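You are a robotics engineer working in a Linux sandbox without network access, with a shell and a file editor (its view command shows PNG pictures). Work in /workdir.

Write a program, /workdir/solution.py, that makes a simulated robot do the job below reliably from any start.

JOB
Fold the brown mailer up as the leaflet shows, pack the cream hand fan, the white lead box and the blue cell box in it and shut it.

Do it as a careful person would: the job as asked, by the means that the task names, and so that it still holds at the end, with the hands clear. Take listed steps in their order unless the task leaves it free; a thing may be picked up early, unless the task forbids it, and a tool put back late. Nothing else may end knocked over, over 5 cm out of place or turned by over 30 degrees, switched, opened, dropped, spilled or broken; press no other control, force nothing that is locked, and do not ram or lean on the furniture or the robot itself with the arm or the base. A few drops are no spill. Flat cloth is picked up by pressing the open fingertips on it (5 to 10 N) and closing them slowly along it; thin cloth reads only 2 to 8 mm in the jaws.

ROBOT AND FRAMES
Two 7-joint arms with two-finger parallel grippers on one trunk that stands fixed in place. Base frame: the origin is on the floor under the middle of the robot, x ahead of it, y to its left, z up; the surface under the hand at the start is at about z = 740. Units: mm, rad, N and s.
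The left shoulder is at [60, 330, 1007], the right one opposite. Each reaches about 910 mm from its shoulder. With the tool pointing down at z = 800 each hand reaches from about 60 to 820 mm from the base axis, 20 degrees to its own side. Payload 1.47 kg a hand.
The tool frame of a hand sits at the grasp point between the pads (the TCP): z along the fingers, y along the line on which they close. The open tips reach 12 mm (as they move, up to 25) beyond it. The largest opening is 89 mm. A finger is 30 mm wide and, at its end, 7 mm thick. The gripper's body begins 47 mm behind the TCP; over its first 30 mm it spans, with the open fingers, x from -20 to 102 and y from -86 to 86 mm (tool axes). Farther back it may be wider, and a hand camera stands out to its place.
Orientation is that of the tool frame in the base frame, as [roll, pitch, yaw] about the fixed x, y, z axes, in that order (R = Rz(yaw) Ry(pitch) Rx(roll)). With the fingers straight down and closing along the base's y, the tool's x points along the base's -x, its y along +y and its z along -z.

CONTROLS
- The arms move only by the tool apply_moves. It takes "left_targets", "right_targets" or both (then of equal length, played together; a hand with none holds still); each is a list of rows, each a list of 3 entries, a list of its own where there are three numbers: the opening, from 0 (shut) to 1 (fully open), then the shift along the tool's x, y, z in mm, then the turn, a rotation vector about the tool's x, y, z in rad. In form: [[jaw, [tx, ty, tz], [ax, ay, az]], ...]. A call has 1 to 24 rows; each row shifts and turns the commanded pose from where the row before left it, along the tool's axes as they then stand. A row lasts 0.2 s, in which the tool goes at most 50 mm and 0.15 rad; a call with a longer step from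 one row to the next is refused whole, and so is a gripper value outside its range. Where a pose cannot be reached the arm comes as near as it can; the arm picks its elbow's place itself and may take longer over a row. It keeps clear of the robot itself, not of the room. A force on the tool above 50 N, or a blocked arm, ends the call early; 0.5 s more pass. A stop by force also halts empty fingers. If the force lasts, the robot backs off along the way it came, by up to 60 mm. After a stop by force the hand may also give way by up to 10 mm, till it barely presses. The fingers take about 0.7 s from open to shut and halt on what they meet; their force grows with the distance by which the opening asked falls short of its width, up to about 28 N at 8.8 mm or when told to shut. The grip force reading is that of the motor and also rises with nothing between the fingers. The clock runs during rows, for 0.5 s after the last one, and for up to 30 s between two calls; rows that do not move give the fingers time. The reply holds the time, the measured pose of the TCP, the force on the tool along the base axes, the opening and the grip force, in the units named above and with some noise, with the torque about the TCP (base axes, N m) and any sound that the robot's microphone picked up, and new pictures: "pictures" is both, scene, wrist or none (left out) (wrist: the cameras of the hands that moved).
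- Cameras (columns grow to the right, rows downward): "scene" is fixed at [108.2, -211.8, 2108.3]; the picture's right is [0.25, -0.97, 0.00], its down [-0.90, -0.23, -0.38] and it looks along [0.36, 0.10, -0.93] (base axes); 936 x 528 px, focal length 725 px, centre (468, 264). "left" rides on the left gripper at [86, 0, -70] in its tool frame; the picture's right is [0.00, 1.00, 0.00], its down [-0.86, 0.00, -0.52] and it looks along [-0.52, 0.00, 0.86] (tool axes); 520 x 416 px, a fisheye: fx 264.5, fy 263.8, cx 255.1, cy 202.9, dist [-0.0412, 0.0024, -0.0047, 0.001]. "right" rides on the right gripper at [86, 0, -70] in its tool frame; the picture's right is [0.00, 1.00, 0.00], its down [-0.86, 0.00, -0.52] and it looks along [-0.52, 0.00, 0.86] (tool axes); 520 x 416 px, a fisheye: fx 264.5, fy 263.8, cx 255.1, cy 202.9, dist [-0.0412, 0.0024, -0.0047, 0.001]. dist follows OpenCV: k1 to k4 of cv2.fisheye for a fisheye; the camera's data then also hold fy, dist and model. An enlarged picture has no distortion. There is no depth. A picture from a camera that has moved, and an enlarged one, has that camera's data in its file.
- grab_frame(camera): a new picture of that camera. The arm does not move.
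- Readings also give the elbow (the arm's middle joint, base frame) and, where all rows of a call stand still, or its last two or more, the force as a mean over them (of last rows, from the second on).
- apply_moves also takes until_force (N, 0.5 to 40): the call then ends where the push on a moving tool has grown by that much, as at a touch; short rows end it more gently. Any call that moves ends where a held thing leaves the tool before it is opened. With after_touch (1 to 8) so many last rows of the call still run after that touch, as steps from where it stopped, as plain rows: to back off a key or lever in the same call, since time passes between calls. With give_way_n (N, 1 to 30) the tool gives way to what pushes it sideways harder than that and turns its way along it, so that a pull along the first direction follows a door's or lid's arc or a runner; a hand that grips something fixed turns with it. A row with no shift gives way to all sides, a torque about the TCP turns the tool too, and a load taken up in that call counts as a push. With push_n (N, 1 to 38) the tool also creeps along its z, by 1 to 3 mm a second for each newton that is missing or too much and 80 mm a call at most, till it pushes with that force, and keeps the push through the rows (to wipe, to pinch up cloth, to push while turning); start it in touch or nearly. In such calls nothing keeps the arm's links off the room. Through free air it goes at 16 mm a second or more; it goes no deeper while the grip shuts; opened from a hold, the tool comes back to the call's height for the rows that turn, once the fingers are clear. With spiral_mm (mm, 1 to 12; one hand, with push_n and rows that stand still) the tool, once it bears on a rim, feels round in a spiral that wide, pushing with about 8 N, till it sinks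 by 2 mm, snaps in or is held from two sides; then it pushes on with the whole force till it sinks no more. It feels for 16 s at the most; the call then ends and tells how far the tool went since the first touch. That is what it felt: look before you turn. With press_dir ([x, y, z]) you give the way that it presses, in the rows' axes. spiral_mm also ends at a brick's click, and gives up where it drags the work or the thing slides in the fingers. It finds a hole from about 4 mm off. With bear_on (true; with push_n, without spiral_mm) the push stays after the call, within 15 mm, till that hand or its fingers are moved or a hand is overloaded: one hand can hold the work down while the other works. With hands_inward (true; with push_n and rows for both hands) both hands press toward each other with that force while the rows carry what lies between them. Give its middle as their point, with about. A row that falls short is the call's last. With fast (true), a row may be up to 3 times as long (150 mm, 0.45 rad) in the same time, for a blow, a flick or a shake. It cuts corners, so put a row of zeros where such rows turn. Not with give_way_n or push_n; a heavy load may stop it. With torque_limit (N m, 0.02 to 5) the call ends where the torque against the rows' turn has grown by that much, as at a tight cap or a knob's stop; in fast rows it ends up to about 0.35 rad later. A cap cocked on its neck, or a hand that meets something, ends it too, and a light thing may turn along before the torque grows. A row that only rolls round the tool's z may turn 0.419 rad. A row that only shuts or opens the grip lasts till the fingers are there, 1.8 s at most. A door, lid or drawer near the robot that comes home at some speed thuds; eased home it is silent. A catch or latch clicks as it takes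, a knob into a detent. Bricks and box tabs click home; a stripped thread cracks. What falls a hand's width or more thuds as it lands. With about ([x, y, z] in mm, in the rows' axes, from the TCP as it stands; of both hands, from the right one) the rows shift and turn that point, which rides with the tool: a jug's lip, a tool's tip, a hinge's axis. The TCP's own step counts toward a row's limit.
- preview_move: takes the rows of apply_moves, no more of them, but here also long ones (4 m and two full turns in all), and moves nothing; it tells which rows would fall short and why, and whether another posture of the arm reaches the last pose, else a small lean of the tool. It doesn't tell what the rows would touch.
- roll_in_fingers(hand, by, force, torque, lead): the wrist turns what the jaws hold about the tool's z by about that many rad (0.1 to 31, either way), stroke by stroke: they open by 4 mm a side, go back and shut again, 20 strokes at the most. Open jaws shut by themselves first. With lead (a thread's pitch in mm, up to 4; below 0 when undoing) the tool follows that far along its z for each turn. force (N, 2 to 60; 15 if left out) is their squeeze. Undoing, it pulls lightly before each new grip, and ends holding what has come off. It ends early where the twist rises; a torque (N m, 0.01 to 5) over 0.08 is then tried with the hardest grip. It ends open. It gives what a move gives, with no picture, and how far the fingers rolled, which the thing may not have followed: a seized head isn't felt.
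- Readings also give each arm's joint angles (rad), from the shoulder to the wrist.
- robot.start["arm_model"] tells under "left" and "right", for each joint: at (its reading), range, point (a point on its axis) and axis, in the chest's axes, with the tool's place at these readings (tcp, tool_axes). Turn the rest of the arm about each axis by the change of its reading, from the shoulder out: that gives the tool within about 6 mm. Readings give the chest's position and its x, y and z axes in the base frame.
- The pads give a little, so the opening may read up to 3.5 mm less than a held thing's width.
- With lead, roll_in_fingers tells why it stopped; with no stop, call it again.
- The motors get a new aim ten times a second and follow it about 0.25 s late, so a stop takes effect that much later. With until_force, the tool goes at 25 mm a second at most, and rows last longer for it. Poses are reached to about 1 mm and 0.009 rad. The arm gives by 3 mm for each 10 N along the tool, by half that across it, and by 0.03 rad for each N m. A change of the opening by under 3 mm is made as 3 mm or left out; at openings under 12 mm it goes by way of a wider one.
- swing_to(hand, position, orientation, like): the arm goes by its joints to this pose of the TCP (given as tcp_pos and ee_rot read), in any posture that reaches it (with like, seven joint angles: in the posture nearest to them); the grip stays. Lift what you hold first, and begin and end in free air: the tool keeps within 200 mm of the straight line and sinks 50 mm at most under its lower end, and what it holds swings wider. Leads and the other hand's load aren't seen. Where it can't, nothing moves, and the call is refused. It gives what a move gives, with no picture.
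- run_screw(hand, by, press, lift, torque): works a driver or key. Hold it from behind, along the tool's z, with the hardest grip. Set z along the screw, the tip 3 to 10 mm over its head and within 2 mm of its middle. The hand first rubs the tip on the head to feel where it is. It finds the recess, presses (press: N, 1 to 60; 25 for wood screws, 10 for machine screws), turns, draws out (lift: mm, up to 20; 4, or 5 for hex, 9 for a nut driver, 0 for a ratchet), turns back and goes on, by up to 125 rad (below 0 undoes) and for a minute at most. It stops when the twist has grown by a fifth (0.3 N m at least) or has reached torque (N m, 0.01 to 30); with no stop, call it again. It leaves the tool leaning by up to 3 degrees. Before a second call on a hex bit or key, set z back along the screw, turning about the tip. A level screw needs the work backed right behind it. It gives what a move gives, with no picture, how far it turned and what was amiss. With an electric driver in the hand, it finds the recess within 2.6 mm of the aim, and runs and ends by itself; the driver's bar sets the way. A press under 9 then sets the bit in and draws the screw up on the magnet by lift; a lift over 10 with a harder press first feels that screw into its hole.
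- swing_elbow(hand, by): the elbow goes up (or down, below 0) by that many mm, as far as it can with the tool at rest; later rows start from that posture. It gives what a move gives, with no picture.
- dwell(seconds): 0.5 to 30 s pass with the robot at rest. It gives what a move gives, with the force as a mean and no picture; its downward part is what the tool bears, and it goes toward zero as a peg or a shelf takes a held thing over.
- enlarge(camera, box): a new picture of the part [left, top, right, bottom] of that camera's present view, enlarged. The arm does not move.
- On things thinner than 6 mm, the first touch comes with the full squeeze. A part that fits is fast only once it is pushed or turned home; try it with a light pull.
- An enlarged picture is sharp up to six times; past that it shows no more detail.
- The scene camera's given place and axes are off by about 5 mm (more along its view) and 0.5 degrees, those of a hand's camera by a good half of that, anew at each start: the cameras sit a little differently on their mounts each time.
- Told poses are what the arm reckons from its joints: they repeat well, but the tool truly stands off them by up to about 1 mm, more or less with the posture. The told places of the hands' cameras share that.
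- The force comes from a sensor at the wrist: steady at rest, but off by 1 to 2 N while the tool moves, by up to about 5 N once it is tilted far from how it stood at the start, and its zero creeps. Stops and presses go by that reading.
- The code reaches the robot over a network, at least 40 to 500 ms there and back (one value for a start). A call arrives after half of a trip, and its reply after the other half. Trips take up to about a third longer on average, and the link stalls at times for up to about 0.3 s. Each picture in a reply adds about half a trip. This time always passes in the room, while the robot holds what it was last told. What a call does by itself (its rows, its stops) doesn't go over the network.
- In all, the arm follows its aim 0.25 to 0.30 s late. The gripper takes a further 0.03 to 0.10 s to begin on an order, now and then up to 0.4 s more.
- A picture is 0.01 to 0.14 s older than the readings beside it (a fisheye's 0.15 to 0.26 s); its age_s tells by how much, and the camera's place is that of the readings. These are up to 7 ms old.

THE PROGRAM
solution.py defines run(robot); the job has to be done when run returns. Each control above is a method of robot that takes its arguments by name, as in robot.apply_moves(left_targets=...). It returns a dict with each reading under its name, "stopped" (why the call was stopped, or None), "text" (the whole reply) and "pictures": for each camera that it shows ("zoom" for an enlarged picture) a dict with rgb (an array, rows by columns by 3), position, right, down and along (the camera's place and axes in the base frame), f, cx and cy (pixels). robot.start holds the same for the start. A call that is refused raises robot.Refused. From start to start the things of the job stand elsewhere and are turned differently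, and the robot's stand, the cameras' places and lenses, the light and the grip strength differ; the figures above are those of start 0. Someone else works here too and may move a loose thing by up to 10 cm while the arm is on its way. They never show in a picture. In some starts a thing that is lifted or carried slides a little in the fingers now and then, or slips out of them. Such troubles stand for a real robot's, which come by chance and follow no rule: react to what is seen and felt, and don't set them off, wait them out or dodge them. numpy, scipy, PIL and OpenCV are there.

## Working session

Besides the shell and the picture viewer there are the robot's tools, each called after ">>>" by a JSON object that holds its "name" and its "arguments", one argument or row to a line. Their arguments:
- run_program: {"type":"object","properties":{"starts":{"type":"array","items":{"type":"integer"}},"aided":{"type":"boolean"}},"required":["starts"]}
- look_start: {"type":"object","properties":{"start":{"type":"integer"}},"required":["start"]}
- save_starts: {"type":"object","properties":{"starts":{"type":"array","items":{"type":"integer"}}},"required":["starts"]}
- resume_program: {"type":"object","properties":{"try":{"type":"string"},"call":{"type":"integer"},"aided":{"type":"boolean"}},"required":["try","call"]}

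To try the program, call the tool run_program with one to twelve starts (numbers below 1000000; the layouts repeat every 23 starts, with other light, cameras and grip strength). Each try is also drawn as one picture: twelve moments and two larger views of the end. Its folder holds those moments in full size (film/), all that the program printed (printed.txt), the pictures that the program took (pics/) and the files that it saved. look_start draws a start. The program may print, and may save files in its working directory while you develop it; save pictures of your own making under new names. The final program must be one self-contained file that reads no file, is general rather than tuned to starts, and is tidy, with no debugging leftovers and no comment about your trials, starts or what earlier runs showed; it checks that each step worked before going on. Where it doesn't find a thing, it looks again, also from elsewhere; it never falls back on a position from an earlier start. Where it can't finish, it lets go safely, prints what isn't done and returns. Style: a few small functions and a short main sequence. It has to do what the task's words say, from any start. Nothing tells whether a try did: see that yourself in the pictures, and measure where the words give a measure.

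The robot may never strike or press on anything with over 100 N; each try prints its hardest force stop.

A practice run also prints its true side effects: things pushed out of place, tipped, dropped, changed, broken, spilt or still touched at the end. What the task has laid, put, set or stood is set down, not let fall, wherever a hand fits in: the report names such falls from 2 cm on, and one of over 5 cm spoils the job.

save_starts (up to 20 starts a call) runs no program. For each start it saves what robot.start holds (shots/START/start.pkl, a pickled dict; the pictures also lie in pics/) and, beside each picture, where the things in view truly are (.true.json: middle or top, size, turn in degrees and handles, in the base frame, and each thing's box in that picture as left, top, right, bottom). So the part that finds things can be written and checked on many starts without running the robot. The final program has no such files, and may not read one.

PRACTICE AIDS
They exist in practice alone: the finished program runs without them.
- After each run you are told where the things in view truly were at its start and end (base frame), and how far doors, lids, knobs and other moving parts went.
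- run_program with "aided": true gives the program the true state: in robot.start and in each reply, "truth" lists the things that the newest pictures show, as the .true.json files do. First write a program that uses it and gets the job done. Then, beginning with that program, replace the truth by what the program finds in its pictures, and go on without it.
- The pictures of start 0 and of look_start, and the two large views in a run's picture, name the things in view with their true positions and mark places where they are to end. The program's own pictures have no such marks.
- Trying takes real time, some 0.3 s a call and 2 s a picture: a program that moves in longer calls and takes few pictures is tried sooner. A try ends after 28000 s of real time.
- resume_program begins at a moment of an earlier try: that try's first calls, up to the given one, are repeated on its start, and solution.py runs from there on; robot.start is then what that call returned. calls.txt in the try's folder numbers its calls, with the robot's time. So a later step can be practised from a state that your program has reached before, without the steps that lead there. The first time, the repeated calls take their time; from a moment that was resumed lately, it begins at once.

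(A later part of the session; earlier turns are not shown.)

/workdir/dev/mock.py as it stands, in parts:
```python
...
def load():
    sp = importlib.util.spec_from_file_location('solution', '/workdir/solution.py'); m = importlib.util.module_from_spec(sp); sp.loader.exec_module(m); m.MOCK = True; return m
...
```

```bash
cd /workdir; cut -c1-200 runs/054_start6/log.txt | sed -n 1,140p
```

```text
1 t6 survey:485 l[-112   19  226] F[0 0 0] g89 r[260   0 312] F[0 0 0] g89
2 t11 survey:485 l[-261    0  312] F[0 0 0] g89 r[260   0 312] F[0 0 0] g89
3 t13 view_from:367 l[-191   20  311] F[0 0 0] g89 r[191  21 313] F[0 0 0] g89
4 t14 raise_elbow:163 l[-191   20  311] F[0 0 0] g89 r[191  20 313] F[0 0 0] g89 !! right hand out of reach, approached as far as the arm can: row 1
5 t15 raise_elbow:163 l[-191   20  311] F[0 0 0] g89 r[191  21 313] F[0 0 0] g89 !! left hand out of reach, approached as far as the arm can: row 1
6 t17 view_from:370 l[-192   20  312] F[0 0 0] g89 r[191  20 312] F[0 0 0] g89
7 t22 view_from:367 l[-275   40  201] F[0 0 0] g89 r[274  41 202] F[-1  0 -1] g89
8 t24 raise_elbow:163 l[-275   40  201] F[0 0 0] g89 r[274  41 202] F[-1  0  0] g89 !! right hand out of reach, approached as far as the arm can: row 1
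9 t24 raise_elbow:163 l[-275   40  201] F[0 0 0] g89 r[274  41 202] F[-1  0  0] g89 !! left hand out of reach, approached as far as the arm can: row 1
10 t25 view_from:370 l[-275   40  201] F[0 0 0] g89 r[274  41 202] F[-1  0  0] g89
11 t28 view_from:367 l[-243  -46  310] F[0 0 0] g89 r[242 -46 311] F[-3  1  0] g89
12 t29 raise_elbow:163 l[-243  -45  311] F[0 0 0] g89 r[243 -45 311] F[-2  1  0] g89 !! right hand out of reach, approached as far as the arm can: row 1
13 t30 raise_elbow:163 l[-243  -46  310] F[0 0 0] g89 r[243 -45 311] F[-2  1  0] g89 !! left hand out of reach, approached as far as the arm can: row 1
14 t31 view_from:370 l[-243  -46  311] F[0 0 0] g89 r[243 -45 311] F[-2  1  0] g89
calibrate 0.00322 [ 2.2 -1.7  5.2 -0.2  0.1 -0.5  0.2  1.3 -2.2 -0.2  0.2 -0.2]
edge score 1.62e+03
sight cream hand fan right [672.8 303.3 159.6] 0.475 1
sight cream hand fan right [668.9 300.7 -11.5] 0.0708 1
sight white lead box right [ 662.7 -369.8  111.2] 0.052 0.935
sight blue cell box right [ 693.  -219.3   57.8] 0.0599 0.962
15 t38 pick:512 l[-310  152  122] F[0 0 0] g62
sight cream hand fan left [561.2 640.2 175.8] 0.662 1
sight cream hand fan left [557.4 643.3   5.7] 0.67 1
sight cream hand fan left [673.2 295.3 170.9] 0.525 1
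sight cream hand fan left [668.  297.5 -11.6] 0.0344 0.999
16 t40 pick:516 l[-306  151   67] F[0 0 0] g62
17 t42 pick:517 l[-307  151   11] F[ 0 -1  0] g62
sight cream hand fan left [667.7 296.7 -11.6] 0.113 0.901
18 t44 pick:521 l[-307  151    7] F[ 0 -1  0] g36
19 t46 park:548 l[-440  145   37] F[ 0  0 -1] g36
   moved cream hand fan [-435.   161.8   51. ] yaw -16.8 tilt 4
20 t47 set_down:535 l[-441  145   21] F[ 0  0 -1] g36
   moved cream hand fan [-436.   161.9   35. ] yaw -16.8 tilt 4
21 t49 set_down:535 l[-441  145    7] F[0 0 0] g36 !! stopped in row 6 (left hand): the force on the tool changed by asked.; the commanded pose 
   moved cream hand fan [-435.   161.8   21. ] yaw -16.8 tilt 4
set down -0.642
22 t50 set_down:539 l[-441  145    8] F[0 0 0] g43
23 t51 park:551 l[-441  145  118] F[ 0 -1  0] g43
24 t54 pick:512 r[207 147 123] F[0 0 0] g48
sight blue cell box right [ 693.2 -220.8   57.7] 0.0385 0.972
25 t55 pick:516 r[209 147  68] F[0 1 1] g48
26 t58 pick:517 r[208 146  13] F[0 0 0] g48
sight blue cell box right [ 692.9 -219.6   57.9] 0.0427 0.996
27 t59 pick:521 r[208 146  11] F[0 0 0] g22
28 t61 park:548 r[335  13  42] F[0 0 0] g22
   moved blue cell box [342.4   7.   42. ] yaw -37.8 tilt 0
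29 t62 set_down:535 r[336  13  25] F[0 0 0] g22
   moved blue cell box [342.4   7.   25. ] yaw -37.8 tilt 0
30 t64 set_down:535 r[335  13  11] F[0 0 0] g22 !! stopped in row 6 (right hand): the force on the tool changed by asked.; the commanded pose
   moved blue cell box [342.5   8.   11. ] yaw -37.8 tilt 0
set down 0.24
31 t65 set_down:539 r[335  13  11] F[0 0 0] g29
32 t67 park:551 r[336  13 122] F[0 0 0] g29
33 t69 view_from:366 l[-471  125  236] F[0 0 0] g43 r[364  -6 235] F[0 0 0] g29
34 t72 view_from:367 l[-240  -40  301] F[0 0 0] g43 r[239 -39 300] F[-2  0  0] g29
35 t73 raise_elbow:163 l[-240  -40  302] F[0 0 0] g43 r[239 -39 299] F[-2  0  0] g29 !! right hand out of reach, approached as far as the arm can: row 1
36 t74 raise_elbow:163 l[-240  -40  301] F[0 0 0] g43 r[239 -39 299] F[-2  0  0] g29 !! left hand out of reach, approached as far as the arm can: row 1
37 t75 view_from:370 l[-243  -45  311] F[0 0 0] g88 r[243 -45 310] F[-2  0  0] g89
LOOK [531.  -19.9 -84.2] moved [-0.1  0.4 -0. ] miss 0.002 seen 0.98 l=-1 f=1 b=1 | true d=[ 1.  -1.1  0.2] t0 
== raise the front wall
38 t79 drag_to_edge:643 r[ 0 61 28] F[0 0 0] g89
39 t80 drag_to_edge:644 r[ 0 60  6] F[0 0 0] g89
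40 t82 drag_to_edge:644 r[ 0 61  3] F[ 2 -3  6] g89
41 t83 drag_to_edge:644 r[ 0 61  3] F[0 1 5] g89
drag [0.8 8.1 0. ]
42 t84 drag_to_edge:646 r[ 1 72  3] F[-1 -3  6] g89
43 t85 drag_to_edge:647 r[ 2 72 40] F[0 0 0] g89
44 t88 view_from:366 r[ 32  53 247] F[0 0 0] g89
45 t90 view_from:367 l[-243  -45  311] F[0 0 0] g88 r[244 -46 311] F[-2  1  0] g89
46 t90 raise_elbow:163 l[-243  -45  311] F[0 0 0] g88 r[243 -45 310] F[-2  0  0] g89 !! right hand out of reach, approached as far as the arm can: row 1
47 t91 raise_elbow:163 l[-243  -45  311] F[-1  0  0] g88 r[243 -45 310] F[-2  0  0] g89 !! left hand out of reach, approached as far as the arm can: row 1
48 t93 view_from:370 l[-243  -45  311] F[0 0 0] g88 r[244 -44 310] F[-2  0  0] g89
LOOK [537.6 -19.6 -84.2] moved [0.4 6.6 0. ] miss 0.003 seen 0.98 l=-1 f=2 b=1 | true d=[ 0.3 -0.6  0.2] t0 
49 t97 fold_front_wall:661 l[ -97 -109   99] F[ 0 -1  0] g88 r[54 14 32] F[-1 -1  0] g0
50 t98 fold_front_wall:662 r[54 15  7] F[0 0 0] g0
51 t100 fold_front_wall:662 r[54 16  3] F[ 2 -8 18] g0
52 t101 fold_front_wall:662 r[54 16  3] F[ 0 -1 17] g0
53 t102 fold_front_wall:663 l[ -97 -109   29] F[0 0 0] g88
54 t104 fold_front_wall:664 l[ -97 -102    5] F[0 0 0] g88
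55 t106 fold_front_wall:665 l[-98 -83  48] F[0 0 0] g88
56 t108 fold_front_wall:666 l[-98  -6  66] F[0 0 0] g88
57 t111 fold_front_wall:667 l[-98  16  44] F[0 0 0] g88
58 t113 fold_front_wall:668 l[-98 -66 123] F[0 0 0] g88
59 t114 fold_front_wall:669 r[ 56  12 100] F[ 0 -1  0] g0
60 t116 view_from:366 l[-128  -87  249] F[-1  0  0] g88 r[ 86  -9 236] F[0 0 0] g0
61 t119 view_from:367 l[-244  -45  311] F[0 0 0] g88 r[240 -38 299] F[-2  0  0] g0
62 t120 raise_elbow:163 l[-243  -45  311] F[0 0 0] g88 r[240 -39 299] F[-2  0  0] g0 !! right hand out of reach, approached as far as the arm can: row 1
63 t121 raise_elbow:163 l[-244  -45  311] F[-1 -1  0] g88 r[239 -38 299] F[-2  0  0] g0 !! left hand out of reach, approached as far as the arm can: row 1
64 t122 view_from:370 l[-243  -45  311] F[ 0 -1  0] g88 r[243 -44 310] F[-2  0  0] g89
LOOK [541.4 -18.3 -85.8] moved [-0.9  3.9 -1.5] miss 0.003 seen 0.98 l=-1 f=1 b=1 | true d=[ 0.6 -1.5 -0.2] t0 
== raise the front wall
65 t126 drag_to_edge:643 r[ 0 61 29] F[0 0 0] g89
66 t128 drag_to_edge:644 r[-1 60  7] F[1 0 0] g89
67 t130 drag_to_edge:644 r[-2 61  3] F[ 1 -3  7] g89
68 t131 drag_to_edge:644 r[-2 61  3] F[0 1 5] g89
drag [-0.3 -4.1  0. ]
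69 t132 drag_to_edge:646 r[-1 55  3] F[0 3 6] g89
70 t133 drag_to_edge:647 r[-1 52 38] F[0 0 0] g89
71 t134 view_from:366 r[ 28  34 248] F[ 0 -1  0] g89
72 t136 view_from:367 l[-244  -45  311] F[0 0 0] g88 r[243 -43 311] F[-2  1  0] g89
73 t137 raise_elbow:163 l[-244  -46  311] F[0 0 0] g88 r[243 -42 312] F[-2  0  0] g89 !! right hand out of reach, approached as far as the arm can: row 1
74 t138 raise_elbow:163 l[-244  -46  311] F[ 0 -1  0] g88 r[243 -42 312] F[-2  0  0] g89 !! left hand out of reach, approached as far as the arm can: row 1
75 t139 view_from:370 l[-244  -46  311] F[0 0 0] g88 r[243 -42 312] F[-2  0  0] g89
LOOK [537.6 -18.2 -85.9] moved [-0.4 -3.8 -0.1] miss 0.002 seen 0.98 l=-1 f=1 b=1 | true d=[ 0.8 -0.6 -0.1] t0 
76 t143 fold_front_wall:661 l[ -97 -110   99] F[0 0 0] g88 r[55 15 33] F[ 0 -1 -1] g0
77 t144 fold_front_wall:662 r[55 15  7] F[-1  0  0] g0
78 t145 fold_front_wall:662 r[55 17  3] F[ 2 -7 18] g0
79 t146 fold_front_wall:662 r[55 17  3] F[ 0  0 16] g0
80 t148 fold_front_wall:663 l[ -97 -110   28] F[ 0 -1  0] g88
81 t149 fold_front_wall:664 l[ -97 -102    5] F[0 0 0] g88
82 t152 fold_front_wall:665 l[-97 -84  48] F[0 0 0] g88
83 t154 fold_front_wall:666 l[-97  -7  66] F[0 0 0] g88
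84 t157 fold_front_wall:667 l[-98  15  44] F[0 0 0] g88
85 t159 fold_front_wall:668 l[-98 -66 123] F[0 0 0] g88
86 t160 fold_front_wall:669 r[ 56  13 100] F[-1  0  0] g0
87 t161 view_from:366 l[-128  -86  249] F[-1  0  0] g88 r[ 85  -8 236] F[ 0  0 -1] g0
88 t164 view_from:367 l[-243  -46  311] F[0 0 0] g88 r[240 -40 300] F[-2  0  0] g0
89 t165 raise_elbow:163 l[-243  -46  310] F[0 0 0] g88 r[240 -39 301] F[-2  0  0] g0 !! right hand out of reach, approached as far as the arm can: row 1
90 t166 raise_elbow:163 l[-243  -46  310] F[0 0 0] g88 r[240 -39 301] F[-2  0  0] g0 !! left hand out of reach, approached as far as the arm can: row 1
91 t168 view_from:370 l[-243  -46  310] F[0 0 0] g88 r[243 -45 311] F[-2  0  0] g89
LOOK [540.  -17.1 -87.3] moved [-0.9  2.5 -1.4] miss 0.002 seen 0.98 l=-2 f=1 b=1 | true d=[ 0.8 -1.1  0.3] t0 
== raise the front wall
92 t172 drag_to_edge:643 r[ 0 60 28] F[0 0 0] g89
93 t173 drag_to_edge:644 r[ 0 59  6] F[0 0 0] g89
94 t175 drag_to_edge:644 r[-1 60  3] F[ 1 -2  6] g89
95 t176 drag_to_edge:644 r[-1 60  3] F[ 0 -1  6] g89
drag [-0.2 -4.7  0. ]
96 t177 drag_to_edge:646 r[ 0 53  3] F[1 2 6] g89
97 t178 drag_to_edge:647 r[ 0 50 38] F[0 0 0] g89
98 t180 view_from:366 r[ 30  31 248] F[ 0 -1  0] g89
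99 t182 view_from:367 l[-243  -46  311] F[0 0 0] g88 r[243 -45 311] F[-2  0  0] g89
100 t182 raise_elbow:163 l[-243  -46  311] F[0 0 0] g88 r[243 -45 311] F[-2  0  0] g89 !! right hand out of reach, approached as far as the arm can: row 1
101 t183 raise_elbow:163 l[-243  -46  311] F[0 0 0] g88 r[243 -45 311] F[-2  0  0] g89 !! left hand out of reach, approached as far as the arm can: row 1
102 t184 view_from:370 l[-243  -46  311] F[0 0 0] g88 r[243 -45 311] F[-2  0  0] g89
LOOK [535.7 -17.2 -87.3] moved [-0.1 -4.3  0. ] miss 0.002 seen 0.98 l=-1 f=2 b=0 | true d=[ 0.8 -0.8  0.3] t0 
103 t188 fold_front_wall:661 l[ -97 -111   99] F[0 0 0] g88 r[55 15 33] F[-1  0  0] g0
104 t189 fold_front_wall:662 r[55 15  8] F[-1  0  0] g0
105 t191 fold_front_wall:662 r[55 17  3] F[ 3 -8 19] g0
106 t192 fold_front_wall:662 r[55 17  3] F[-2  0 17] g0
107 t193 fold_front_wall:663 l[ -96 -111   28] F[0 0 0] g88
```

```bash
cd /workdir; grep -v -E "raise_elbow|view_from" runs/054_start7/log.txt | cut -c1-220 | sed -n 1,150p
```

```text
1 t6 survey:485 l[-260    0  312] F[0 0 0] g89 r[123  16 287] F[0 0 0] g89
2 t12 survey:485 l[-260    0  312] F[0 0 0] g89 r[260   0 312] F[0 0 0] g89
calibrate 0.013 [ 2.6 -0.9  1.9 -0.2  0.1 -0.2  0.8 -2.2  9.2 -0.2  0.5 -0.4]
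edge score 2.54e+03
sight cream hand fan right [542.8 414.8 150.3] 0.464 1
sight cream hand fan right [538.1 412.6 -23.8] 0.0649 1
sight white lead box right [133.5 400.6 178.4] 0.158 0.742
sight white lead box right [ 536.8 -217.1  172.8] 0.0918 0.716
sight blue cell box left [ 539.5 -219.9  178.2] 0.0833 0.993
15 t38 pick:512 r[289  23 123] F[0 0 0] g56
sight white lead box right [182. 378.  90.] 0.00459 0.153
sight white lead box right [ 436.5 -248.6  146.6] 0.0563 0.948
16 t41 pick:516 r[314 -80  69] F[0 1 0] g56
17 t44 pick:517 r[313 -80  14] F[0 0 0] g56
sight white lead box right [ 435.6 -249.   -33.2] 0.0513 0.998
18 t45 pick:521 r[313 -80  11] F[0 0 0] g30
19 t47 park:548 r[394  97  40] F[0 0 0] g30
   moved white lead box [392.7  95.8  39. ] yaw 232 tilt 0
20 t48 set_down:535 r[394  95  24] F[0 0 0] g30
   moved white lead box [392.6  93.8  24. ] yaw 232 tilt 0
21 t50 set_down:535 r[394  97  11] F[0 0 1] g30 !! stopped in row 6 (right hand): the force on the tool changed by asked.; the commanded pose
   moved white lead box [391.7  94.9  10. ] yaw 232 tilt 0
set down -0.161
22 t52 set_down:539 r[394  97  11] F[0 0 0] g38
23 t53 park:551 r[394  96 122] F[0 0 0] g38
24 t55 pick:512 r[293  33 124] F[0 0 0] g48
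sight blue cell box right [ 539.9 -220.4  176.6] 0.0614 0.994
25 t56 pick:516 r[294  33  69] F[0 0 1] g48
26 t59 pick:517 r[294  33  13] F[0 0 0] g48
sight blue cell box right [ 540.  -221.5   -2.8] 0.0555 0.945
27 t60 pick:521 r[294  33  11] F[0 0 0] g22
28 t62 park:548 r[455  53  41] F[0 0 0] g22
   moved blue cell box [452.6  44.9  41. ] yaw 83.4 tilt 0
29 t64 set_down:535 r[454  54  25] F[0 0 0] g22
   moved blue cell box [452.6  44.9  25. ] yaw 83.4 tilt 0
30 t66 set_down:535 r[455  53  11] F[1 0 0] g22 !! stopped in row 6 (right hand): the force on the tool changed by asked.; the commanded pose
   moved blue cell box [453.6  44.9  11. ] yaw 83.4 tilt 0
set down 0.14
31 t66 set_down:539 r[455  53  11] F[1 0 0] g29
32 t68 park:551 r[455  53 121] F[ 1  0 -1] g29
LOOK [495.9  69.8 -86.4] moved [ 0.1  0.3 -0. ] miss 0.013 seen 0.99 l=0 f=2 b=-1 | true d=[-0.3 -0.8 -0.6] t0 
== raise the front wall
38 t78 drag_to_edge:643 r[-1 61 28] F[-1  1  1] g89
39 t79 drag_to_edge:644 r[-1 61  6] F[0 0 0] g89
40 t80 drag_to_edge:644 r[-1 61  3] F[ 2 -2  7] g89
41 t82 drag_to_edge:644 r[ 0 61  3] F[1 0 6] g89
drag [146.2 -67.    0. ]
42 t87 drag_to_edge:646 r[106  13   3] F[-2  1  6] g89
43 t92 drag_to_edge:646 r[206 -31   3] F[-2  2  6] g89
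44 t93 drag_to_edge:647 r[207 -33  39] F[0 0 0] g89
LOOK [442.8 -44.6 -85.4] moved [110.8 -60.2   1. ] miss 0.004 seen 0.98 l=-1 f=-1 b=0 | true d=[ 0.2 -1.8 -0.6] t0 
50 t104 drag_to_edge:643 r[ 0 60 29] F[0 0 0] g89
51 t105 drag_to_edge:644 r[ 1 60  7] F[0 0 0] g89
52 t107 drag_to_edge:644 r[ 0 61  3] F[ 2 -3  6] g89
53 t108 drag_to_edge:644 r[ 0 61  3] F[0 0 5] g89
drag [31.6 -5.8  0. ]
54 t111 drag_to_edge:646 r[44 51  3] F[-3  1  7] g90
55 t112 drag_to_edge:647 r[47 51 38] F[0 0 0] g89
LOOK [439.9 -64.4 -85.2] moved [19.5 -4.5  0.2] miss 0.004 seen 0.99 l=-0 f=-0 b=-0 | true d=[-0.5 -0.8  0.2] t0 
61 t122 fold_front_wall:661 l[ -98 -109   98] F[1 0 0] g89 r[54 15 32] F[0 1 0] g0
62 t123 fold_front_wall:662 r[55 15  7] F[0 0 0] g0
63 t124 fold_front_wall:662 r[54 15  3] F[ 3 -7 19] g0
64 t126 fold_front_wall:662 r[54 15  3] F[-1 -1 18] g0
65 t126 fold_front_wall:663 l[ -98 -108   28] F[ 1 -1  0] g89
66 t128 fold_front_wall:664 l[ -99 -100    4] F[1 0 0] g89
67 t130 fold_front_wall:665 l[-99 -82  47] F[ 0 -1  0] g89
68 t133 fold_front_wall:666 l[-98  -5  65] F[1 0 0] g89
69 t136 fold_front_wall:667 l[-98  17  43] F[0 0 0] g89
70 t138 fold_front_wall:668 l[-99 -65 123] F[0 0 0] g89
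71 t139 fold_front_wall:669 r[ 55  11 102] F[0 0 1] g0
LOOK [445.  -64.  -87.4] moved [-0.   5.1 -2.3] miss 0.006 seen 0.99 l=-1 f=3 b=-0 | true d=[ 0.  -1.  -0.6] t0 fw=4
== raise the front wall
77 t150 drag_to_edge:643 r[ 0 59 27] F[0 0 0] g89
78 t151 drag_to_edge:644 r[ 0 60  7] F[0 0 0] g89
79 t153 drag_to_edge:644 r[-1 60  3] F[ 1 -2  6] g89
80 t154 drag_to_edge:644 r[-1 60  3] F[1 0 5] g89
drag [19.6 -9.   0. ]
81 t156 drag_to_edge:646 r[28 47  3] F[-2  2  5] g89
82 t157 drag_to_edge:647 r[30 45 38] F[0 0 0] g89
LOOK [437.9 -77.9 -87.2] moved [13.6 -7.7  0.2] miss 0.006 seen 0.99 l=-0 f=6 b=-0 | true d=[ 0.1 -0.9  0.2] t0 fw=4
88 t169 fold_front_wall:661 l[ -98 -110   98] F[0 0 0] g89 r[55 15 34] F[0 0 0] g0
89 t170 fold_front_wall:662 r[55 15  8] F[0 0 0] g0
90 t172 fold_front_wall:662 r[55 15  3] F[ 3 -5 17] g0
91 t173 fold_front_wall:662 r[55 15  3] F[-1 -1 18] g0
92 t174 fold_front_wall:663 l[ -98 -110   27] F[1 0 0] g89
93 t175 fold_front_wall:664 l[ -99 -101    4] F[1 0 0] g89
94 t178 fold_front_wall:665 l[-100  -85   45] F[-2 -6 -3] g89
95 t180 fold_front_wall:666 l[-98  -6  65] F[ 1 -1  0] g89
96 t183 fold_front_wall:667 l[-98  17  43] F[ 0 -1  0] g89
97 t185 fold_front_wall:668 l[-98 -66 123] F[0 0 0] g89
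98 t186 fold_front_wall:669 r[ 56  12 102] F[0 0 0] g0
LOOK [444.3 -77.2 -90.3] moved [-0.4  6.5 -3. ] miss 0.005 seen 0.99 l=-1 f=12 b=-0 | true d=[-0.2 -0.3  0.3] t0 fw=13
== raise the front wall
104 t198 drag_to_edge:643 l[ 0 60 29] F[0 0 0] g89
105 t200 drag_to_edge:644 l[ 1 60  7] F[0 0 0] g89
106 t202 drag_to_edge:644 l[ 2 60  3] F[-2 -1  6] g89
107 t203 drag_to_edge:644 l[ 2 60  3] F[ 0 -1  6] g89
drag [-169.9  -11.5    0. ]
108 t208 drag_to_edge:646 l[-115   52    3] F[3 0 6] g89
109 t214 drag_to_edge:646 l[-234   42    3] F[3 0 4] g89
110 t214 drag_to_edge:646 l[-238   42    3] F[3 0 7] g89
111 t215 drag_to_edge:647 l[-240   41   40] F[0 0 0] g89
LOOK [434.2  58.9 -92.9] moved [-136.1  -10.7   -2.7] miss 0.005 seen 0.99 l=-1 f=14 b=1 | true d=[-2.1  0.6 -0.1] t0 fw=13
117 t224 drag_to_edge:643 l[ 0 60 28] F[0 0 0] g89
118 t226 drag_to_edge:644 l[ 0 60  7] F[0 0 0] g89
119 t227 drag_to_edge:644 l[ 1 61  3] F[-1 -2  6] g89
120 t228 drag_to_edge:644 l[ 1 61  3] F[-1 -1  6] g89
drag [-24.1   1.8   0. ]
121 t230 drag_to_edge:646 l[-34  62   3] F[ 3 -1  5] g90
122 t231 drag_to_edge:647 l[-36  62  39] F[0 0 0] g89
LOOK [438.6  77.9 -93.4] moved [-19.2   3.4  -0.5] miss 0.005 seen 0.99 l=-0 f=10 b=-0 | true d=[-0.1 -0.6 -0.6] t0 fw=13
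128 t243 fold_front_wall:661 l[-54  15  33] F[0 0 0] g0 r[  99 -110   98] F[0 0 0] g89
129 t244 fold_front_wall:662 l[-54  15   7] F[-1  0  0] g0
130 t246 fold_front_wall:662 l[-54  17   3] F[-1 -6 18] g0
131 t247 fold_front_wall:662 l[-54  17   3] F[ 1  1 16] g0
132 t248 fold_front_wall:663 r[  99 -110   28] F[0 0 0] g89
133 t250 fold_front_wall:664 r[  99 -102    4] F[0 0 0] g89
134 t252 fold_front_wall:665 r[100 -85  46] F[ 1 -3 -3] g89
135 t254 fold_front_wall:666 r[98 -7 67] F[ 1 -3  3] g89
136 t257 fold_front_wall:667 r[96 12 51] F[ 0 -2  3] g90 !! stopped in row 9 (left hand): the force on the tool passed its limit at 50 N (the readings
137 t258 let_go:172 r[ 98 -10 115] F[0 0 0] g89
138 t260 let_go:172 l[-77  17  69] F[ 0  0 -1] g0
LOOK [450.4  76.6 -89.5] moved [ 0.6 11.9  3.9] miss 0.005 seen 0.99 l=-0 f=71 b=-0 | true d=[-0.4 -0.4 -0.5] t0 fw=71
== raise the back wall
144 t272 pinch_front_wall:674 l[-59 -91 107] F[0 0 0] g70
145 t273 pinch_front_wall:675 l[-61 -77  46] F[0 0 0] g70
146 t274 pinch_front_wall:676 l[-59 -76  41] F[0 1 3] g3
147 t276 slide:685 l[-58 -77  41] F[-1  0  1] g3 r[244 -49 308] F[0 0 0] g89
148 t278 raise_lid:713 l[-87 -77 109] F[-1  1 -1] g3 r[241 124 197] F[0 0 0] g0
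149 t280 raise_lid:714 r[193 214  75] F[0 0 0] g0
150 t281 raise_lid:715 r[133 214  68] F[0 0 0] g0
151 t283 raise_lid:716 l[-58 -76  42] F[-2  0  4] g3
152 t284 raise_lid:717 l[-59 -77  45] F[0 0 0] g60
153 t285 raise_lid:719 l[-60 -78 123] F[-1 -1 -1] g60
154 t287 raise_lid:720 l[-23  -5  55] F[ 0  0 -1] g0
155 t288 raise_lid:721 l[-23  -2  15] F[-2  2  8] g0
156 t290 raise_lid:721 l[-23  -2   9] F[-2  1 10] g0
157 t291 raise_lid:721 l[-23  -1   8] F[-2 -2 16] g0
158 t294 raise_lid:722 r[102  79 156] F[8 2 2] g0
159 t297 raise_lid:723 r[133 210  74] F[1 0 1] g0
160 t298 raise_lid:724 l[-24  -4 108] F[ 0  0 -1] g0
161 t301 fold_back_wall:731 l[-166  -10   30] F[-1  1 -1] g0
162 t302 fold_back_wall:732 l[-166  -10   14] F[-1  0 -1] g0
163 t303 fold_back_wall:732 l[-166  -10    8] F[-2 -7 21] g0
164 t304 fold_back_wall:732 l[-166  -10    8] F[ 0 -4 21] g0
165 t310 fold_back_wall:735 r[-38  75  53] F[0 1 1] g0
166 t314 fold_back_wall:736 r[-39  23  12] F[0 0 1] g0
167 t322 fold_back_wall:737 l[-166   -9    8] F[-1 -4 21] g0 r[-39  23  12] F[0 0 1] g0
168 t326 fold_back_wall:738 r[232 115 101] F[0 0 1] g0
169 t327 fold_back_wall:739 l[-195  -11  111] F[-1  0 -1] g0
```

```bash
cd /workdir; python3 - <<'E'
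import pickle,zlib
t=pickle.load(open('runs/054_start7/tape.pkl','rb'))
for i in (135,136,137):
    r=pickle.loads(zlib.decompress(t[i][1])); print(i,t[i][0]); print(r['text'][:1500]); print()
E
grep -v -E "raise_elbow|view_from" runs/054_start7/log.txt | cut -c1-220 | sed -n 151,200p; sed -n 134,138p runs/054_start7/calls.txt | cut -c1-300
```

```text
135 apply_moves
time: 254.5
left_tcp_pos: [459.2, 138.9, 766.4]
left_ee_rot: [2.82, -0.012, -0.058]
left_contact_force: [1.1, -0.8, 18.0]
left_still pressing with: 18
left_wrist_torque: [-0.2, 0.09, 0.07]
left_finger_gap: 0.0
left_grasp_force: 22.7
left_joint angles: [0.339, 0.265, 0.042, 2.402, 0.705, 0.457, -0.314]
left_elbow: [179.1, 285.1, 1276.1]
right_tcp_pos: [421.9, -19.4, 818.2]
right_ee_rot: [2.835, 0.002, 1.517]
right_contact_force: [-3.4, -0.6, 2.8]
right_wrist_torque: [-0.04, 0.11, 0.02]
right_finger_gap: 88.8
right_grasp_force: 0.2
right_joint angles: [0.325, 0.192, 0.422, 2.36, -0.682, 0.48, -0.195]
right_elbow: [151.0, -276.9, 1285.1]
right joints allow a turn about the tool's z of: [3.316, -2.967]
chest position: [-0.3, -0.1, 1007.1]
chest axes: [[1.0, 0.0, 0.0004], [0.0, 1.0, 0.0002], [-0.0004, -0.0002, 1.0]]

136 apply_moves
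time: 256.9
left_tcp_pos: [459.9, 140.0, 767.4]
left_ee_rot: [2.819, -0.01, -0.058]
left_contact_force: [0.4, -0.2, 0.8]
left_wrist_torque: [-0.16, 0.02, 0.01]
left_finger_gap: 0.0
left_grasp_force: 0.1
left_joint angles: [0.337, 0.264, 0.04, 2.4, 0.7, 0.464, -0.312]
left_elbow: [179.0, 285.9, 1276.0]
right_tcp_pos: [441.4, -18.7, 802.5]
right_ee_rot: [2.847, 0.002, 1.524]
right_contact_force: [-1.6, -0.4, 3.2]
right_wrist_torque: [-0.03, 0.2, 0.05]
right_finger_gap: 90.0
right_grasp_force: 2.3
right_joint angles: [0.316, 0.276, 0.396, 2.302, -0.724, 0.464, -0.202]
right_elbow: [174.1, -271.1, 1276.1]
right joints allow a turn about the tool's z of: [4.538, -3.142]
chest position: [0.2, 0.0, 1007.1]
chest axes: [[1.0, 0.0, 0.0], [0.0, 1.0, -0.0001], [0.0, 0.0001, 1.0]]
stops so far: 1, the hardest at 50 N
stopped in row 9 (left hand): the force on the tool passed its limit at 50 N (the readings are from after the stop); the commanded pose is now the measured one

137 apply_moves
time: 258.2
left_tcp_pos: [460.4, 139.2, 767.5]
left_ee_rot: [2.819, -0.012, -0.058]
left_contact_force: [1.2, 0.8, 2.7]
left_wrist_torque: [-0.07, -0.02, 0.02]
left_finger_gap: 0.0
left_grasp_force: 0.0
left_joint angles: [0.339, 0.264, 0.042, 2.4, 0.7, 0.461, -0.312]
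left_elbow: [179.0, 285.9, 1276.0]
right_tcp_pos: [419.2, -18.9, 866.5]
right_ee_rot: [2.842, 0.001, 1.52]
right_contact_force: [-0.3, -0.1, -0.1]
right_wrist_torque: [0.0, -0.05, -0.01]
right_finger_gap: 88.8
right_grasp_force: 0.0
right_joint angles: [0.284, 0.061, 0.489, 2.353, -0.466, 0.578, -0.379]
right_elbow: [114.9, -287.8, 1297.1]
right joints allow a turn about the tool's z of: [3.316, -2.618]
chest position: [0.1, -0.1, 1007.1]
chest axes: [[1.0, 0.0, 0.0001], [0.0, 1.0, 0.0001], [-0.0001, -0.0001, 1.0]]
stops so far: 1, the hardest at 50 N

LOOK [458.    9.2 -86.2] moved [-8.2  8.   3.6] miss 0.106 seen 0.99 l=77 f=68 b=-21 lbe=13 rbe=13 | true d=[ 1.1 -2.1  0.2] t0 fw=70
LOOK [457.4   9.5 -85.8] moved [-8.5  7.4  4.1] miss 0.029 seen 0.98 l=-16 f=69 b=31 lbe=-5 rbe=-4 | true d=[ 1.4 -1.5 -0.2] t0 fw=70
== raise the back wall
175 t342 pinch_front_wall:674 l[-62 -90 108] F[0 0 0] g70
176 t344 pinch_front_wall:675 l[-63 -76  48] F[0 0 0] g70
177 t345 pinch_front_wall:676 l[-60 -76  42] F[-1  0  1] g3
178 t346 slide:685 l[-61 -76  43] F[0 0 0] g3 r[244 -49 307] F[0 0 0] g89
179 t348 raise_lid:713 l[-89 -77 111] F[ 0  0 -1] g3 r[241 124 197] F[0 0 0] g0
180 t350 raise_lid:714 r[192 215  74] F[0 0 0] g0
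181 t351 raise_lid:715 r[133 215  67] F[0 0 0] g0
182 t353 raise_lid:716 l[-60 -75  43] F[-2 -1  5] g3
183 t354 raise_lid:717 l[-61 -75  46] F[0 0 0] g60
184 t356 raise_lid:719 l[-61 -76 125] F[ 0  0 -1] g60
185 t357 raise_lid:720 l[-26  -5  57] F[ 0  0 -1] g0
186 t358 raise_lid:721 l[-26  -5  10] F[ 0  0 -1] g0
187 t360 raise_lid:721 l[-25  -5   7] F[-2 -4 14] g0
188 t361 raise_lid:721 l[-25  -5   7] F[ 0 -1 14] g0
189 t364 raise_lid:722 r[ 96  76 153] F[0 0 1] g0
190 t366 raise_lid:723 r[132 211  75] F[1 1 1] g0
191 t368 raise_lid:724 l[-26  -7 109] F[-1  0  0] g0
192 t370 fold_back_wall:731 l[-166  -11   30] F[-1  0 -1] g0
193 t371 fold_back_wall:732 l[-166  -10   14] F[-1  1  0] g0
194 t373 fold_back_wall:732 l[-166  -11    8] F[-2 -7 20] g0
195 t374 fold_back_wall:732 l[-166  -11    8] F[ 0 -3 19] g0
196 t379 fold_back_wall:735 r[-38  76  52] F[1 1 1] g0
197 t384 fold_back_wall:736 r[-38  24  11] F[0 0 1] g0
198 t391 fold_back_wall:737 l[-166  -11    8] F[ 0 -4 21] g0 r[-38  24  11] F[0 0 1] g0
199 t396 fold_back_wall:738 r[231 116 101] F[1 0 1] g0
200 t397 fold_back_wall:739 l[-197  -12  111] F[-1  0 -1] g0
LOOK [454.5   4.2 -88.2] moved [-3.2  4.5  1.7] miss 0.038 seen 0.98 l=-15 f=70 b=27 lbe=-5 rbe=-5 | true d=[ 1.2 -1.5 -0.8] t0 fw=70
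== raise the back wall
206 t411 pinch_front_wall:674 l[-62 -91 108] F[-1  0  0] g70
207 t412 pinch_front_wall:675 l[-62 -76  48] F[0 0 0] g70
208 t413 pinch_front_wall:676 l[-60 -76  42] F[-1  0  0] g3
209 t414 slide:685 l[-60 -76  42] F[-1  0  0] g3 r[244 -48 307] F[0 0 0] g89
210 t416 raise_lid:713 l[-89 -76 111] F[-1  0 -1] g3 r[242 124 197] F[0 0 0] g0
211 t418 raise_lid:714 r[193 215  74] F[0 0 0] g0
212 t420 raise_lid:715 r[133 215  68] F[0 0 0] g0
213 t423 raise_lid:716 l[-60 -76  42] F[0 0 2] g3
214 t425 raise_lid:717 l[-61 -76  45] F[-1  0 -1] g60
215 t426 raise_lid:719 l[-61 -76 126] F[ 0  0 -1] g60
216 t427 raise_lid:720 l[-25  -5  57] F[0 0 0] g0
217 t429 raise_lid:721 l[-25  -5  11] F[-1  0 -1] g0
218 t430 raise_lid:721 l[-25  -5   7] F[-4 -6 15] g0
219 t432 raise_lid:721 l[-25  -5   7] F[-1 -2 14] g0
220 t436 raise_lid:722 r[ 96  77 154] F[0 0 1] g0
221 t438 raise_lid:723 r[132 211  75] F[1 0 0] g0
222 t439 raise_lid:724 l[-28  -6 109] F[-1  0 -1] g0
223 t442 fold_back_wall:731 l[-165  -11   30] F[0 0 0] g0
224 t443 fold_back_wall:732 l[-165  -10   15] F[-1  1  0] g0
134 251.9 s apply_moves
135 254.5 s apply_moves
136 256.9 s apply_moves
137 258.2 s apply_moves
138 259.6 s apply_moves
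```

```bash
cd /workdir; ls runs/054_start7 runs/054_start7/film; ls runs/054_start7/pics | tail -30 | tr '\n' ' '; echo; grep -E "raise_lid|fold_back" runs/054_start2/log.txt | cut -c1-150; grep -A3 -E "fold_back_wall:739" runs/054_start2/log.txt | tail -1;  grep LOOK runs/054_start2/log.txt | sed -n 4,6p; cat dev/sheet.py
```

```text
runs/054_start7:
calls.txt
film
film.png
log.txt
pics
printed.txt
solution.py
tape.pkl

runs/054_start7/film:
00_0s.png
01_23s.png
02_39s.png
03_68s.png
04_93s.png
05_117s.png
06_150s.png
07_187s.png
08_238s.png
09_314s.png
10_391s.png
11_482s.png
110_right.json 110_right.png 129_left.json 129_left.png 129_right.json 129_right.png 144_left.json 144_left.png 144_right.json 144_right.png 157_left.json 157_left.png 157_right.json 157_right.png 175_left.json 175_left.png 175_right.json 175_right.png 210_left.json 210_left.png 210_right.json 210_right.png 244_left.json 244_left.png 244_right.json 244_right.png 278_left.json 278_left.png 278_right.json 278_right.png 
60 t123 raise_lid:713 l[-87 -77 111] F[0 0 0] g3 r[241 127 200] F[-1  0  1] g0
61 t125 raise_lid:714 r[190 217  75] F[-2  0  1] g0
62 t127 raise_lid:715 r[131 216  69] F[-1  0  0] g0
63 t128 raise_lid:716 l[-59 -76  42] F[-1 -1  2] g3
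64 t130 raise_lid:717 l[-60 -77  45] F[0 0 0] g60
65 t131 raise_lid:719 l[-60 -77 126] F[1 0 0] g60
66 t132 raise_lid:720 l[-23  -6  57] F[0 0 0] g0
67 t134 raise_lid:721 l[-24  -2  16] F[0 2 8] g0
68 t135 raise_lid:721 l[-24  -1   9] F[-2  2  9] g0
69 t137 raise_lid:721 l[-24  -1   8] F[-2 -2 17] g0
70 t140 raise_lid:722 r[ 96  78 156] F[-1  1  0] g0
71 t142 raise_lid:723 r[131 212  76] F[-1  0  0] g0
72 t143 raise_lid:724 l[-26  -4 109] F[0 0 0] g0
73 t146 fold_back_wall:731 l[-166  -10   30] F[0 0 0] g0
74 t147 fold_back_wall:732 l[-166  -10   14] F[0 0 0] g0
75 t148 fold_back_wall:732 l[-166  -10    9] F[-2 -7 21] g0
76 t150 fold_back_wall:732 l[-166  -10    9] F[ 0 -3 18] g0
77 t155 fold_back_wall:735 r[-40  77  58] F[-1  3  2] g0
78 t160 fold_back_wall:736 r[-38  38  38] F[ 6  8 29] g0
79 t168 fold_back_wall:737 l[-166   -9    9] F[ 0 -3 20] g0 r[-38  32  24] F[ 2  6 11] g0
80 t171 fold_back_wall:738 r[231 118 103] F[0 1 0] g0
81 t173 fold_back_wall:739 l[-196  -11  112] F[0 0 0] g0
84 t178 raise_elbow:163 l[-240  -40  300] F[0 0 0] g0 r[241 -39 299] F[0 0 0] g0 !! right hand out of reach, approached as far as the arm can: row 1
LOOK [450.7   7.4 -87.9] moved [-6.   0.7  1.9] miss 0.019 seen 0.99 l=-5 f=67 b=101 lbe=-39 rbe=-40 | true d=[ 0.4 -0.7 -0.1] t0 lbe=-38 rlw=7
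LOOK [453.    8.4 -87.2] moved [-0.8  2.3  0.8] miss 0.017 seen 0.99 l=-7 f=64 b=89 rfe=81 rbe=74 | true d=[ 0.3 -2.   0.2] t0 rbe=83 rfe=82 rlw=9
LOOK [453.6   8.4 -87.1] moved [0.  0.6 0. ] miss 0.016 seen 0.99 l=-7 f=67 b=83 lfe=85 lbe=83 | true d=[ 0.3 -1.6  0.1] t0 lbe=83 lfe=81 rbe=83 rfe=82 rlw=9
import sys, glob, cv2, numpy as np
d, pat, cols, w = sys.argv[1], sys.argv[2], int(sys.argv[3]), int(sys.argv[4])
fs = sorted(glob.glob(f'/workdir/runs/{d}_*/{pat}'))
if len(sys.argv) > 5: a, b = map(int, sys.argv[5].split(':')); fs = fs[a:b]
ims = []
for f in fs:
    im = cv2.imread(f); im = cv2.resize(im, (w, int(w * im.shape[0] / im.shape[1])), interpolation=cv2.INTER_AREA)
    cv2.putText(im, f.split('/')[-1][:-4], (4, 16), 0, 0.55, (0, 255, 255), 1); ims.append(im)
h = max(i.shape[0] for i in ims); rows = (len(ims) + cols - 1) // cols
S = np.zeros((rows * h, cols * w, 3), np.uint8)
for k, im in enumerate(ims): S[k // cols * h:k // cols * h + im.shape[0], k % cols * w:k % cols * w + w] = im
cv2.imwrite('/workdir/dev/sheet.png', S); print(len(ims), S.shape)
```

```bash
cd /workdir; python3 - <<'E'
import cv2,numpy as np
a=[cv2.imread(f'runs/054_start7/{n}.png') for n in ('film/09_314s','film/10_391s')]
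print(a[0].shape)
b=[cv2.imread(f'runs/054_start7/pics/{n}.png') for n in ('210_left','210_right')]
top=np.hstack([cv2.resize(x,(700,int(700*x.shape[0]/x.shape[1]))) for x in a]); bot=np.hstack([cv2.resize(x,(700,560)) for x in b])
cv2.imwrite('dev/sheet.png',np.vstack([top,bot]))
E
```

```text
(400, 640, 3)
```

View /workdir/dev/sheet.png

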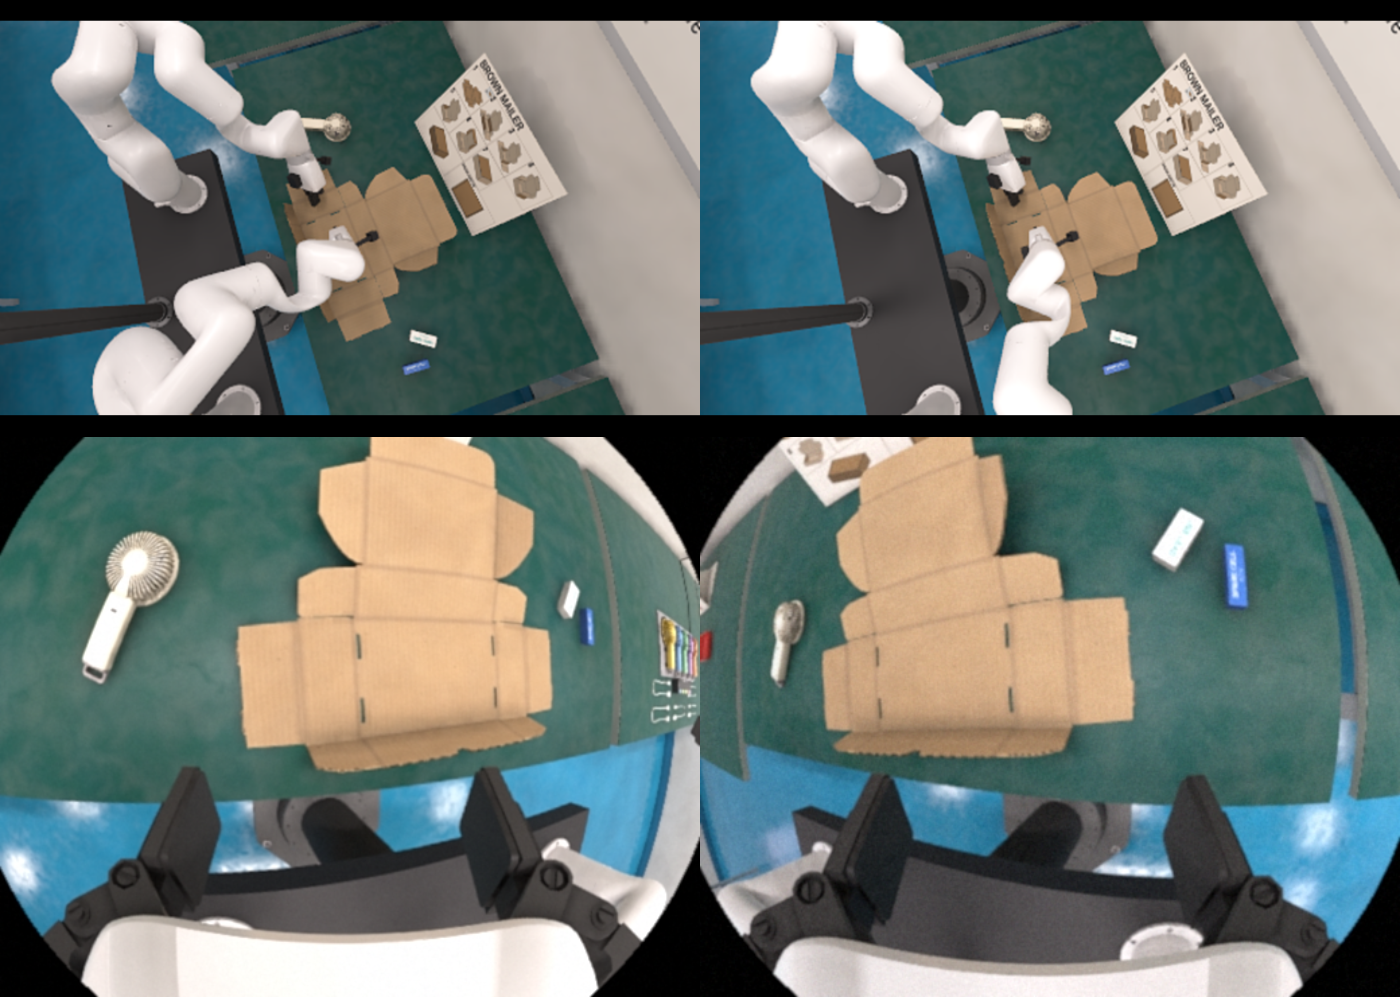

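```bash
cd /workdir; sed -n '/== cream/,$p' runs/054_start4/log.txt | grep -v raise_elbow | cut -c1-200 | head -60; echo; sed -n '/== blue/,$p' runs/054_start3/log.txt | grep -v raise_elbow | cut -c1-200 | head -30
```

```text
== cream hand fan
190 t387 pick:512 l[-641 -381  121] F[0 0 0] g62
191 t388 view_from:366 l[-671 -401  238] F[ 0 -1  0] g62
192 t393 view_from:367 l[-242  -42  302] F[ 0 -1  0] g62 r[244 -45 308] F[-1  1  1] g88
195 t396 view_from:370 l[-244  -45  309] F[0 0 0] g89 r[244 -45 308] F[-1  1  1] g88
sight cream hand fan left [441.5 404.7  29.5] 0.0806 0.985
196 t399 pick:512 l[-388  -22  120] F[0 0 0] g62
sight cream hand fan left [441.6 406.   28.9] 0.0237 0.996
197 t400 pick:516 l[-390  -22   66] F[0 0 0] g62
198 t403 pick:517 l[-389  -22   10] F[0 0 0] g62
sight cream hand fan left [441.8 406.2  28.8] 0.0477 0.816
199 t405 pick:521 l[-390  -23    6] F[ 0 -1  0] g36
200 t409 pack:601 l[ 6 13 94] F[ 0  0 -1] g36
   moved cream hand fan [ -9.2   2.1 108. ] yaw 120 tilt 11
201 t412 set_down:535 l[ 5 13 22] F[ 0  0 -1] g36
   moved cream hand fan [-9.2  2.1 36. ] yaw 120 tilt 11
202 t414 set_down:535 l[ 5 13 15] F[ 0 -1  0] g36 !! stopped in row 5 (left hand): the force on the tool changed by asked.; the commanded pose 
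   moved cream hand fan [-9.2  2.1 29. ] yaw 120 tilt 11
set down 4.16
203 t415 set_down:539 l[ 5 13 16] F[0 0 0] g43
   moved cream hand fan [-10.2   4.1  24. ] yaw 120 tilt 4
204 t417 pack:604 l[ 12   1 100] F[0 0 0] g43
sight cream hand fan left [462.9  19.4 120.4] 0.063 0.942
lies [-0.4  0.3 -2.8] -0.735 0.063 0.942
205 t421 pack:607 l[-241  -41  300] F[0 0 0] g43
== white lead box
206 t424 pick:512 r[358 214 123] F[0 0 0] g56
sight white lead box right [ 680.7 -343.5   64.5] 0.29 0.998
207 t425 view_from:366 r[388 194 236] F[ 0 -1  0] g56
208 t428 view_from:367 l[-241  -40  300] F[0 0 0] g43 r[241 -42 300] F[-1  1  1] g56
211 t432 view_from:370 l[-244  -45  309] F[0 0 0] g88 r[244 -46 308] F[-1  1  1] g88
sight white lead box left [220.3 252.7 111.8] 0.267 0.658
sight white lead box left [266.5 122.8 180. ] 0.16 0.498
sight white lead box left [271.4 -10.2 222.8] 0.382 0.506
sight white lead box right [107.2 344.7 102.3] 0.0788 0.597
sight white lead box right [ 680.1 -340.2   60.4] 0.134 1
212 t437 pick:512 r[357 215 122] F[0 0 0] g56
sight white lead box right [181.4 357.8 103.8] 0.00489 0.179
213 t442 pick:516 r[-223 -178  121] F[1 0 0] g56 !! right hand out of reach, approached as far as the arm can: row 24 (row 24: the arm would meet the other arm; short by 9.0 mm and 0.0 rad)
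   moved cream hand fan [-366.6 -112.7   24. ] yaw 52.8 tilt 4
214 t444 let_go:172 l[-263  -77  369] F[ 0 -1  0] g88
215 t445 let_go:172 r[-224 -178  191] F[0 0 0] g56

== blue cell box
207 t492 pick:512 r[400  84 122] F[0 0 0] g48
sight blue cell box right [ 533.  -399.1   26.7] 0.0546 0.999
208 t494 pick:516 r[401  85  67] F[0 0 0] g48
209 t497 pick:517 r[401  85  12] F[0 0 0] g48
sight blue cell box right [ 533.1 -398.4   26.6] 0.0682 0.999
210 t499 pick:521 r[401  85  10] F[1 0 0] g22
211 t504 pack:601 r[64 -2 98] F[1 0 0] g22
   moved blue cell box [57.8 -4.3 99. ] yaw 197 tilt 0
212 t508 set_down:535 r[64 -2 27] F[1 0 0] g22
   moved blue cell box [57.8 -4.3 28. ] yaw 197 tilt 0
213 t510 set_down:535 r[64 -1 13] F[0 0 1] g22 !! stopped in row 6 (right hand): the force on the tool changed by asked.; the commanded pose
   moved blue cell box [57.8 -3.3 14. ] yaw 197 tilt 0
set down -0.86
214 t511 set_down:539 r[64 -1 13] F[1 0 0] g29
215 t513 pack:604 r[64 -2 99] F[1 0 0] g29
sight blue cell box right [451.5 -37.5 -91.3] 0.745 0.946
lies [-13.1   7.4  -2.8] -18.6 0.745 0.946
216 t517 pack:607 r[240 -41 300] F[0 0 0] g29
sight blue cell box right [449.5 -49.1 102.7] 0.258 0.95
217 t518 view_from:367 l[-241  -41  299] F[0 0 0] g43 r[240 -41 300] F[0 0 0] g29
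220 t524 view_from:370 l[-244  -46  309] F[0 0 0] g89 r[244 -47 311] F[1 0 0] g89
sight blue cell box left [449.   -6.2 161.6] 0.743 1
221 t526 view_from:367 l[-381  -83  291] F[0 0 0] g89 r[380 -85 293] F[0 0 0] g89
224 t530 view_from:370 l[-381  -83  291] F[0 0 0] g89 r[380 -85 293] F[1 0 0] g89
225 t534 view_from:367 l[-380  116  291] F[0 0 0] g89 r[381 115 293] F[1 0 0] g89
228 t538 view_from:370 l[-381  117  291] F[0 0 0] g89 r[380 116 291] F[1 0 0] g89
sight blue cell box right [418.8 -30.1  23.1] 0.386 0.965
229 t541 view_from:367 l[-244  -46  308] F[1 0 0] g89 r[243 -46 310] F[0 0 0] g89
232 t545 view_from:370 l[-244  -46  308] F[0 0 0] g89 r[244 -46 310] F[1 0 0] g89
```

```bash
cd /workdir; cat dev/vt.py; python3 - <<'E'
import pickle,zlib,cv2,numpy as np
def pic(run,i,cam):
    t=pickle.load(open(f'runs/{run}/tape.pkl','rb')); r=pickle.loads(zlib.decompress(t[i][1])); return r['pictures'][cam]['rgb'][:,:,::-1]
ims=[pic('054_start3',215,'right'),pic('054_start4',206,'right'),pic('054_start4',212,'right'),pic('054_start4',211,'right'),pic('054_start7',14,'right'),pic('054_start7',15,'right')]
cv2.imwrite('dev/sheet.png',np.vstack([np.hstack(ims[:3]),np.hstack(ims[3:])]))
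E
```

```text
import sys,json,glob,pickle,time,numpy as np,cv2
for f in ('a_core','b_model','d_see','e_find'): exec(open(f'/workdir/dev/p/{f}.py').read())
np.set_printoptions(precision=1,suppress=True,linewidth=220)
def pic(run,name):
    d=glob.glob(f'/workdir/runs/{run}_*')[0]; c=json.load(open(f'{d}/pics/{name}.json')); c['rgb']=cv2.imread(f'{d}/pics/{name}.png')[...,::-1].copy(); return c
def show(outs,masks,path='/workdir/dev/sheet.png',cols=4,w=420):
    T=[]
    for o,m in zip(outs,masks):
        im=o.rgb[...,::-1].copy(); k=cv2.resize(m-o.shown,im.shape[:2],interpolation=cv2.INTER_NEAREST)
        im[o.known==0]//=2; im[k>0.5]=(0,0,255); im[k<-0.5]=(255,0,255); T.append(cv2.resize(im,(w,w),interpolation=cv2.INTER_AREA))
    while len(T)%cols: T.append(T[0]*0)
    cv2.imwrite(path,np.vstack([np.hstack(T[i:i+cols]) for i in range(0,len(T),cols)]))

def truth(n):
    tr={}
    for f in glob.glob(f'/workdir/shots/{n}/pics/*.true.json'):
        for v in json.load(open(f)).values():
            if isinstance(v,list): tr.update({x['name']:x for x in v})
    return tr
def load(n): return pickle.load(open(f'/workdir/shots/{n}/start.pkl','rb'))
class R:
    def __init__(s): s.error={c:np.zeros(6) for c in ('scene','left','right')}
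```

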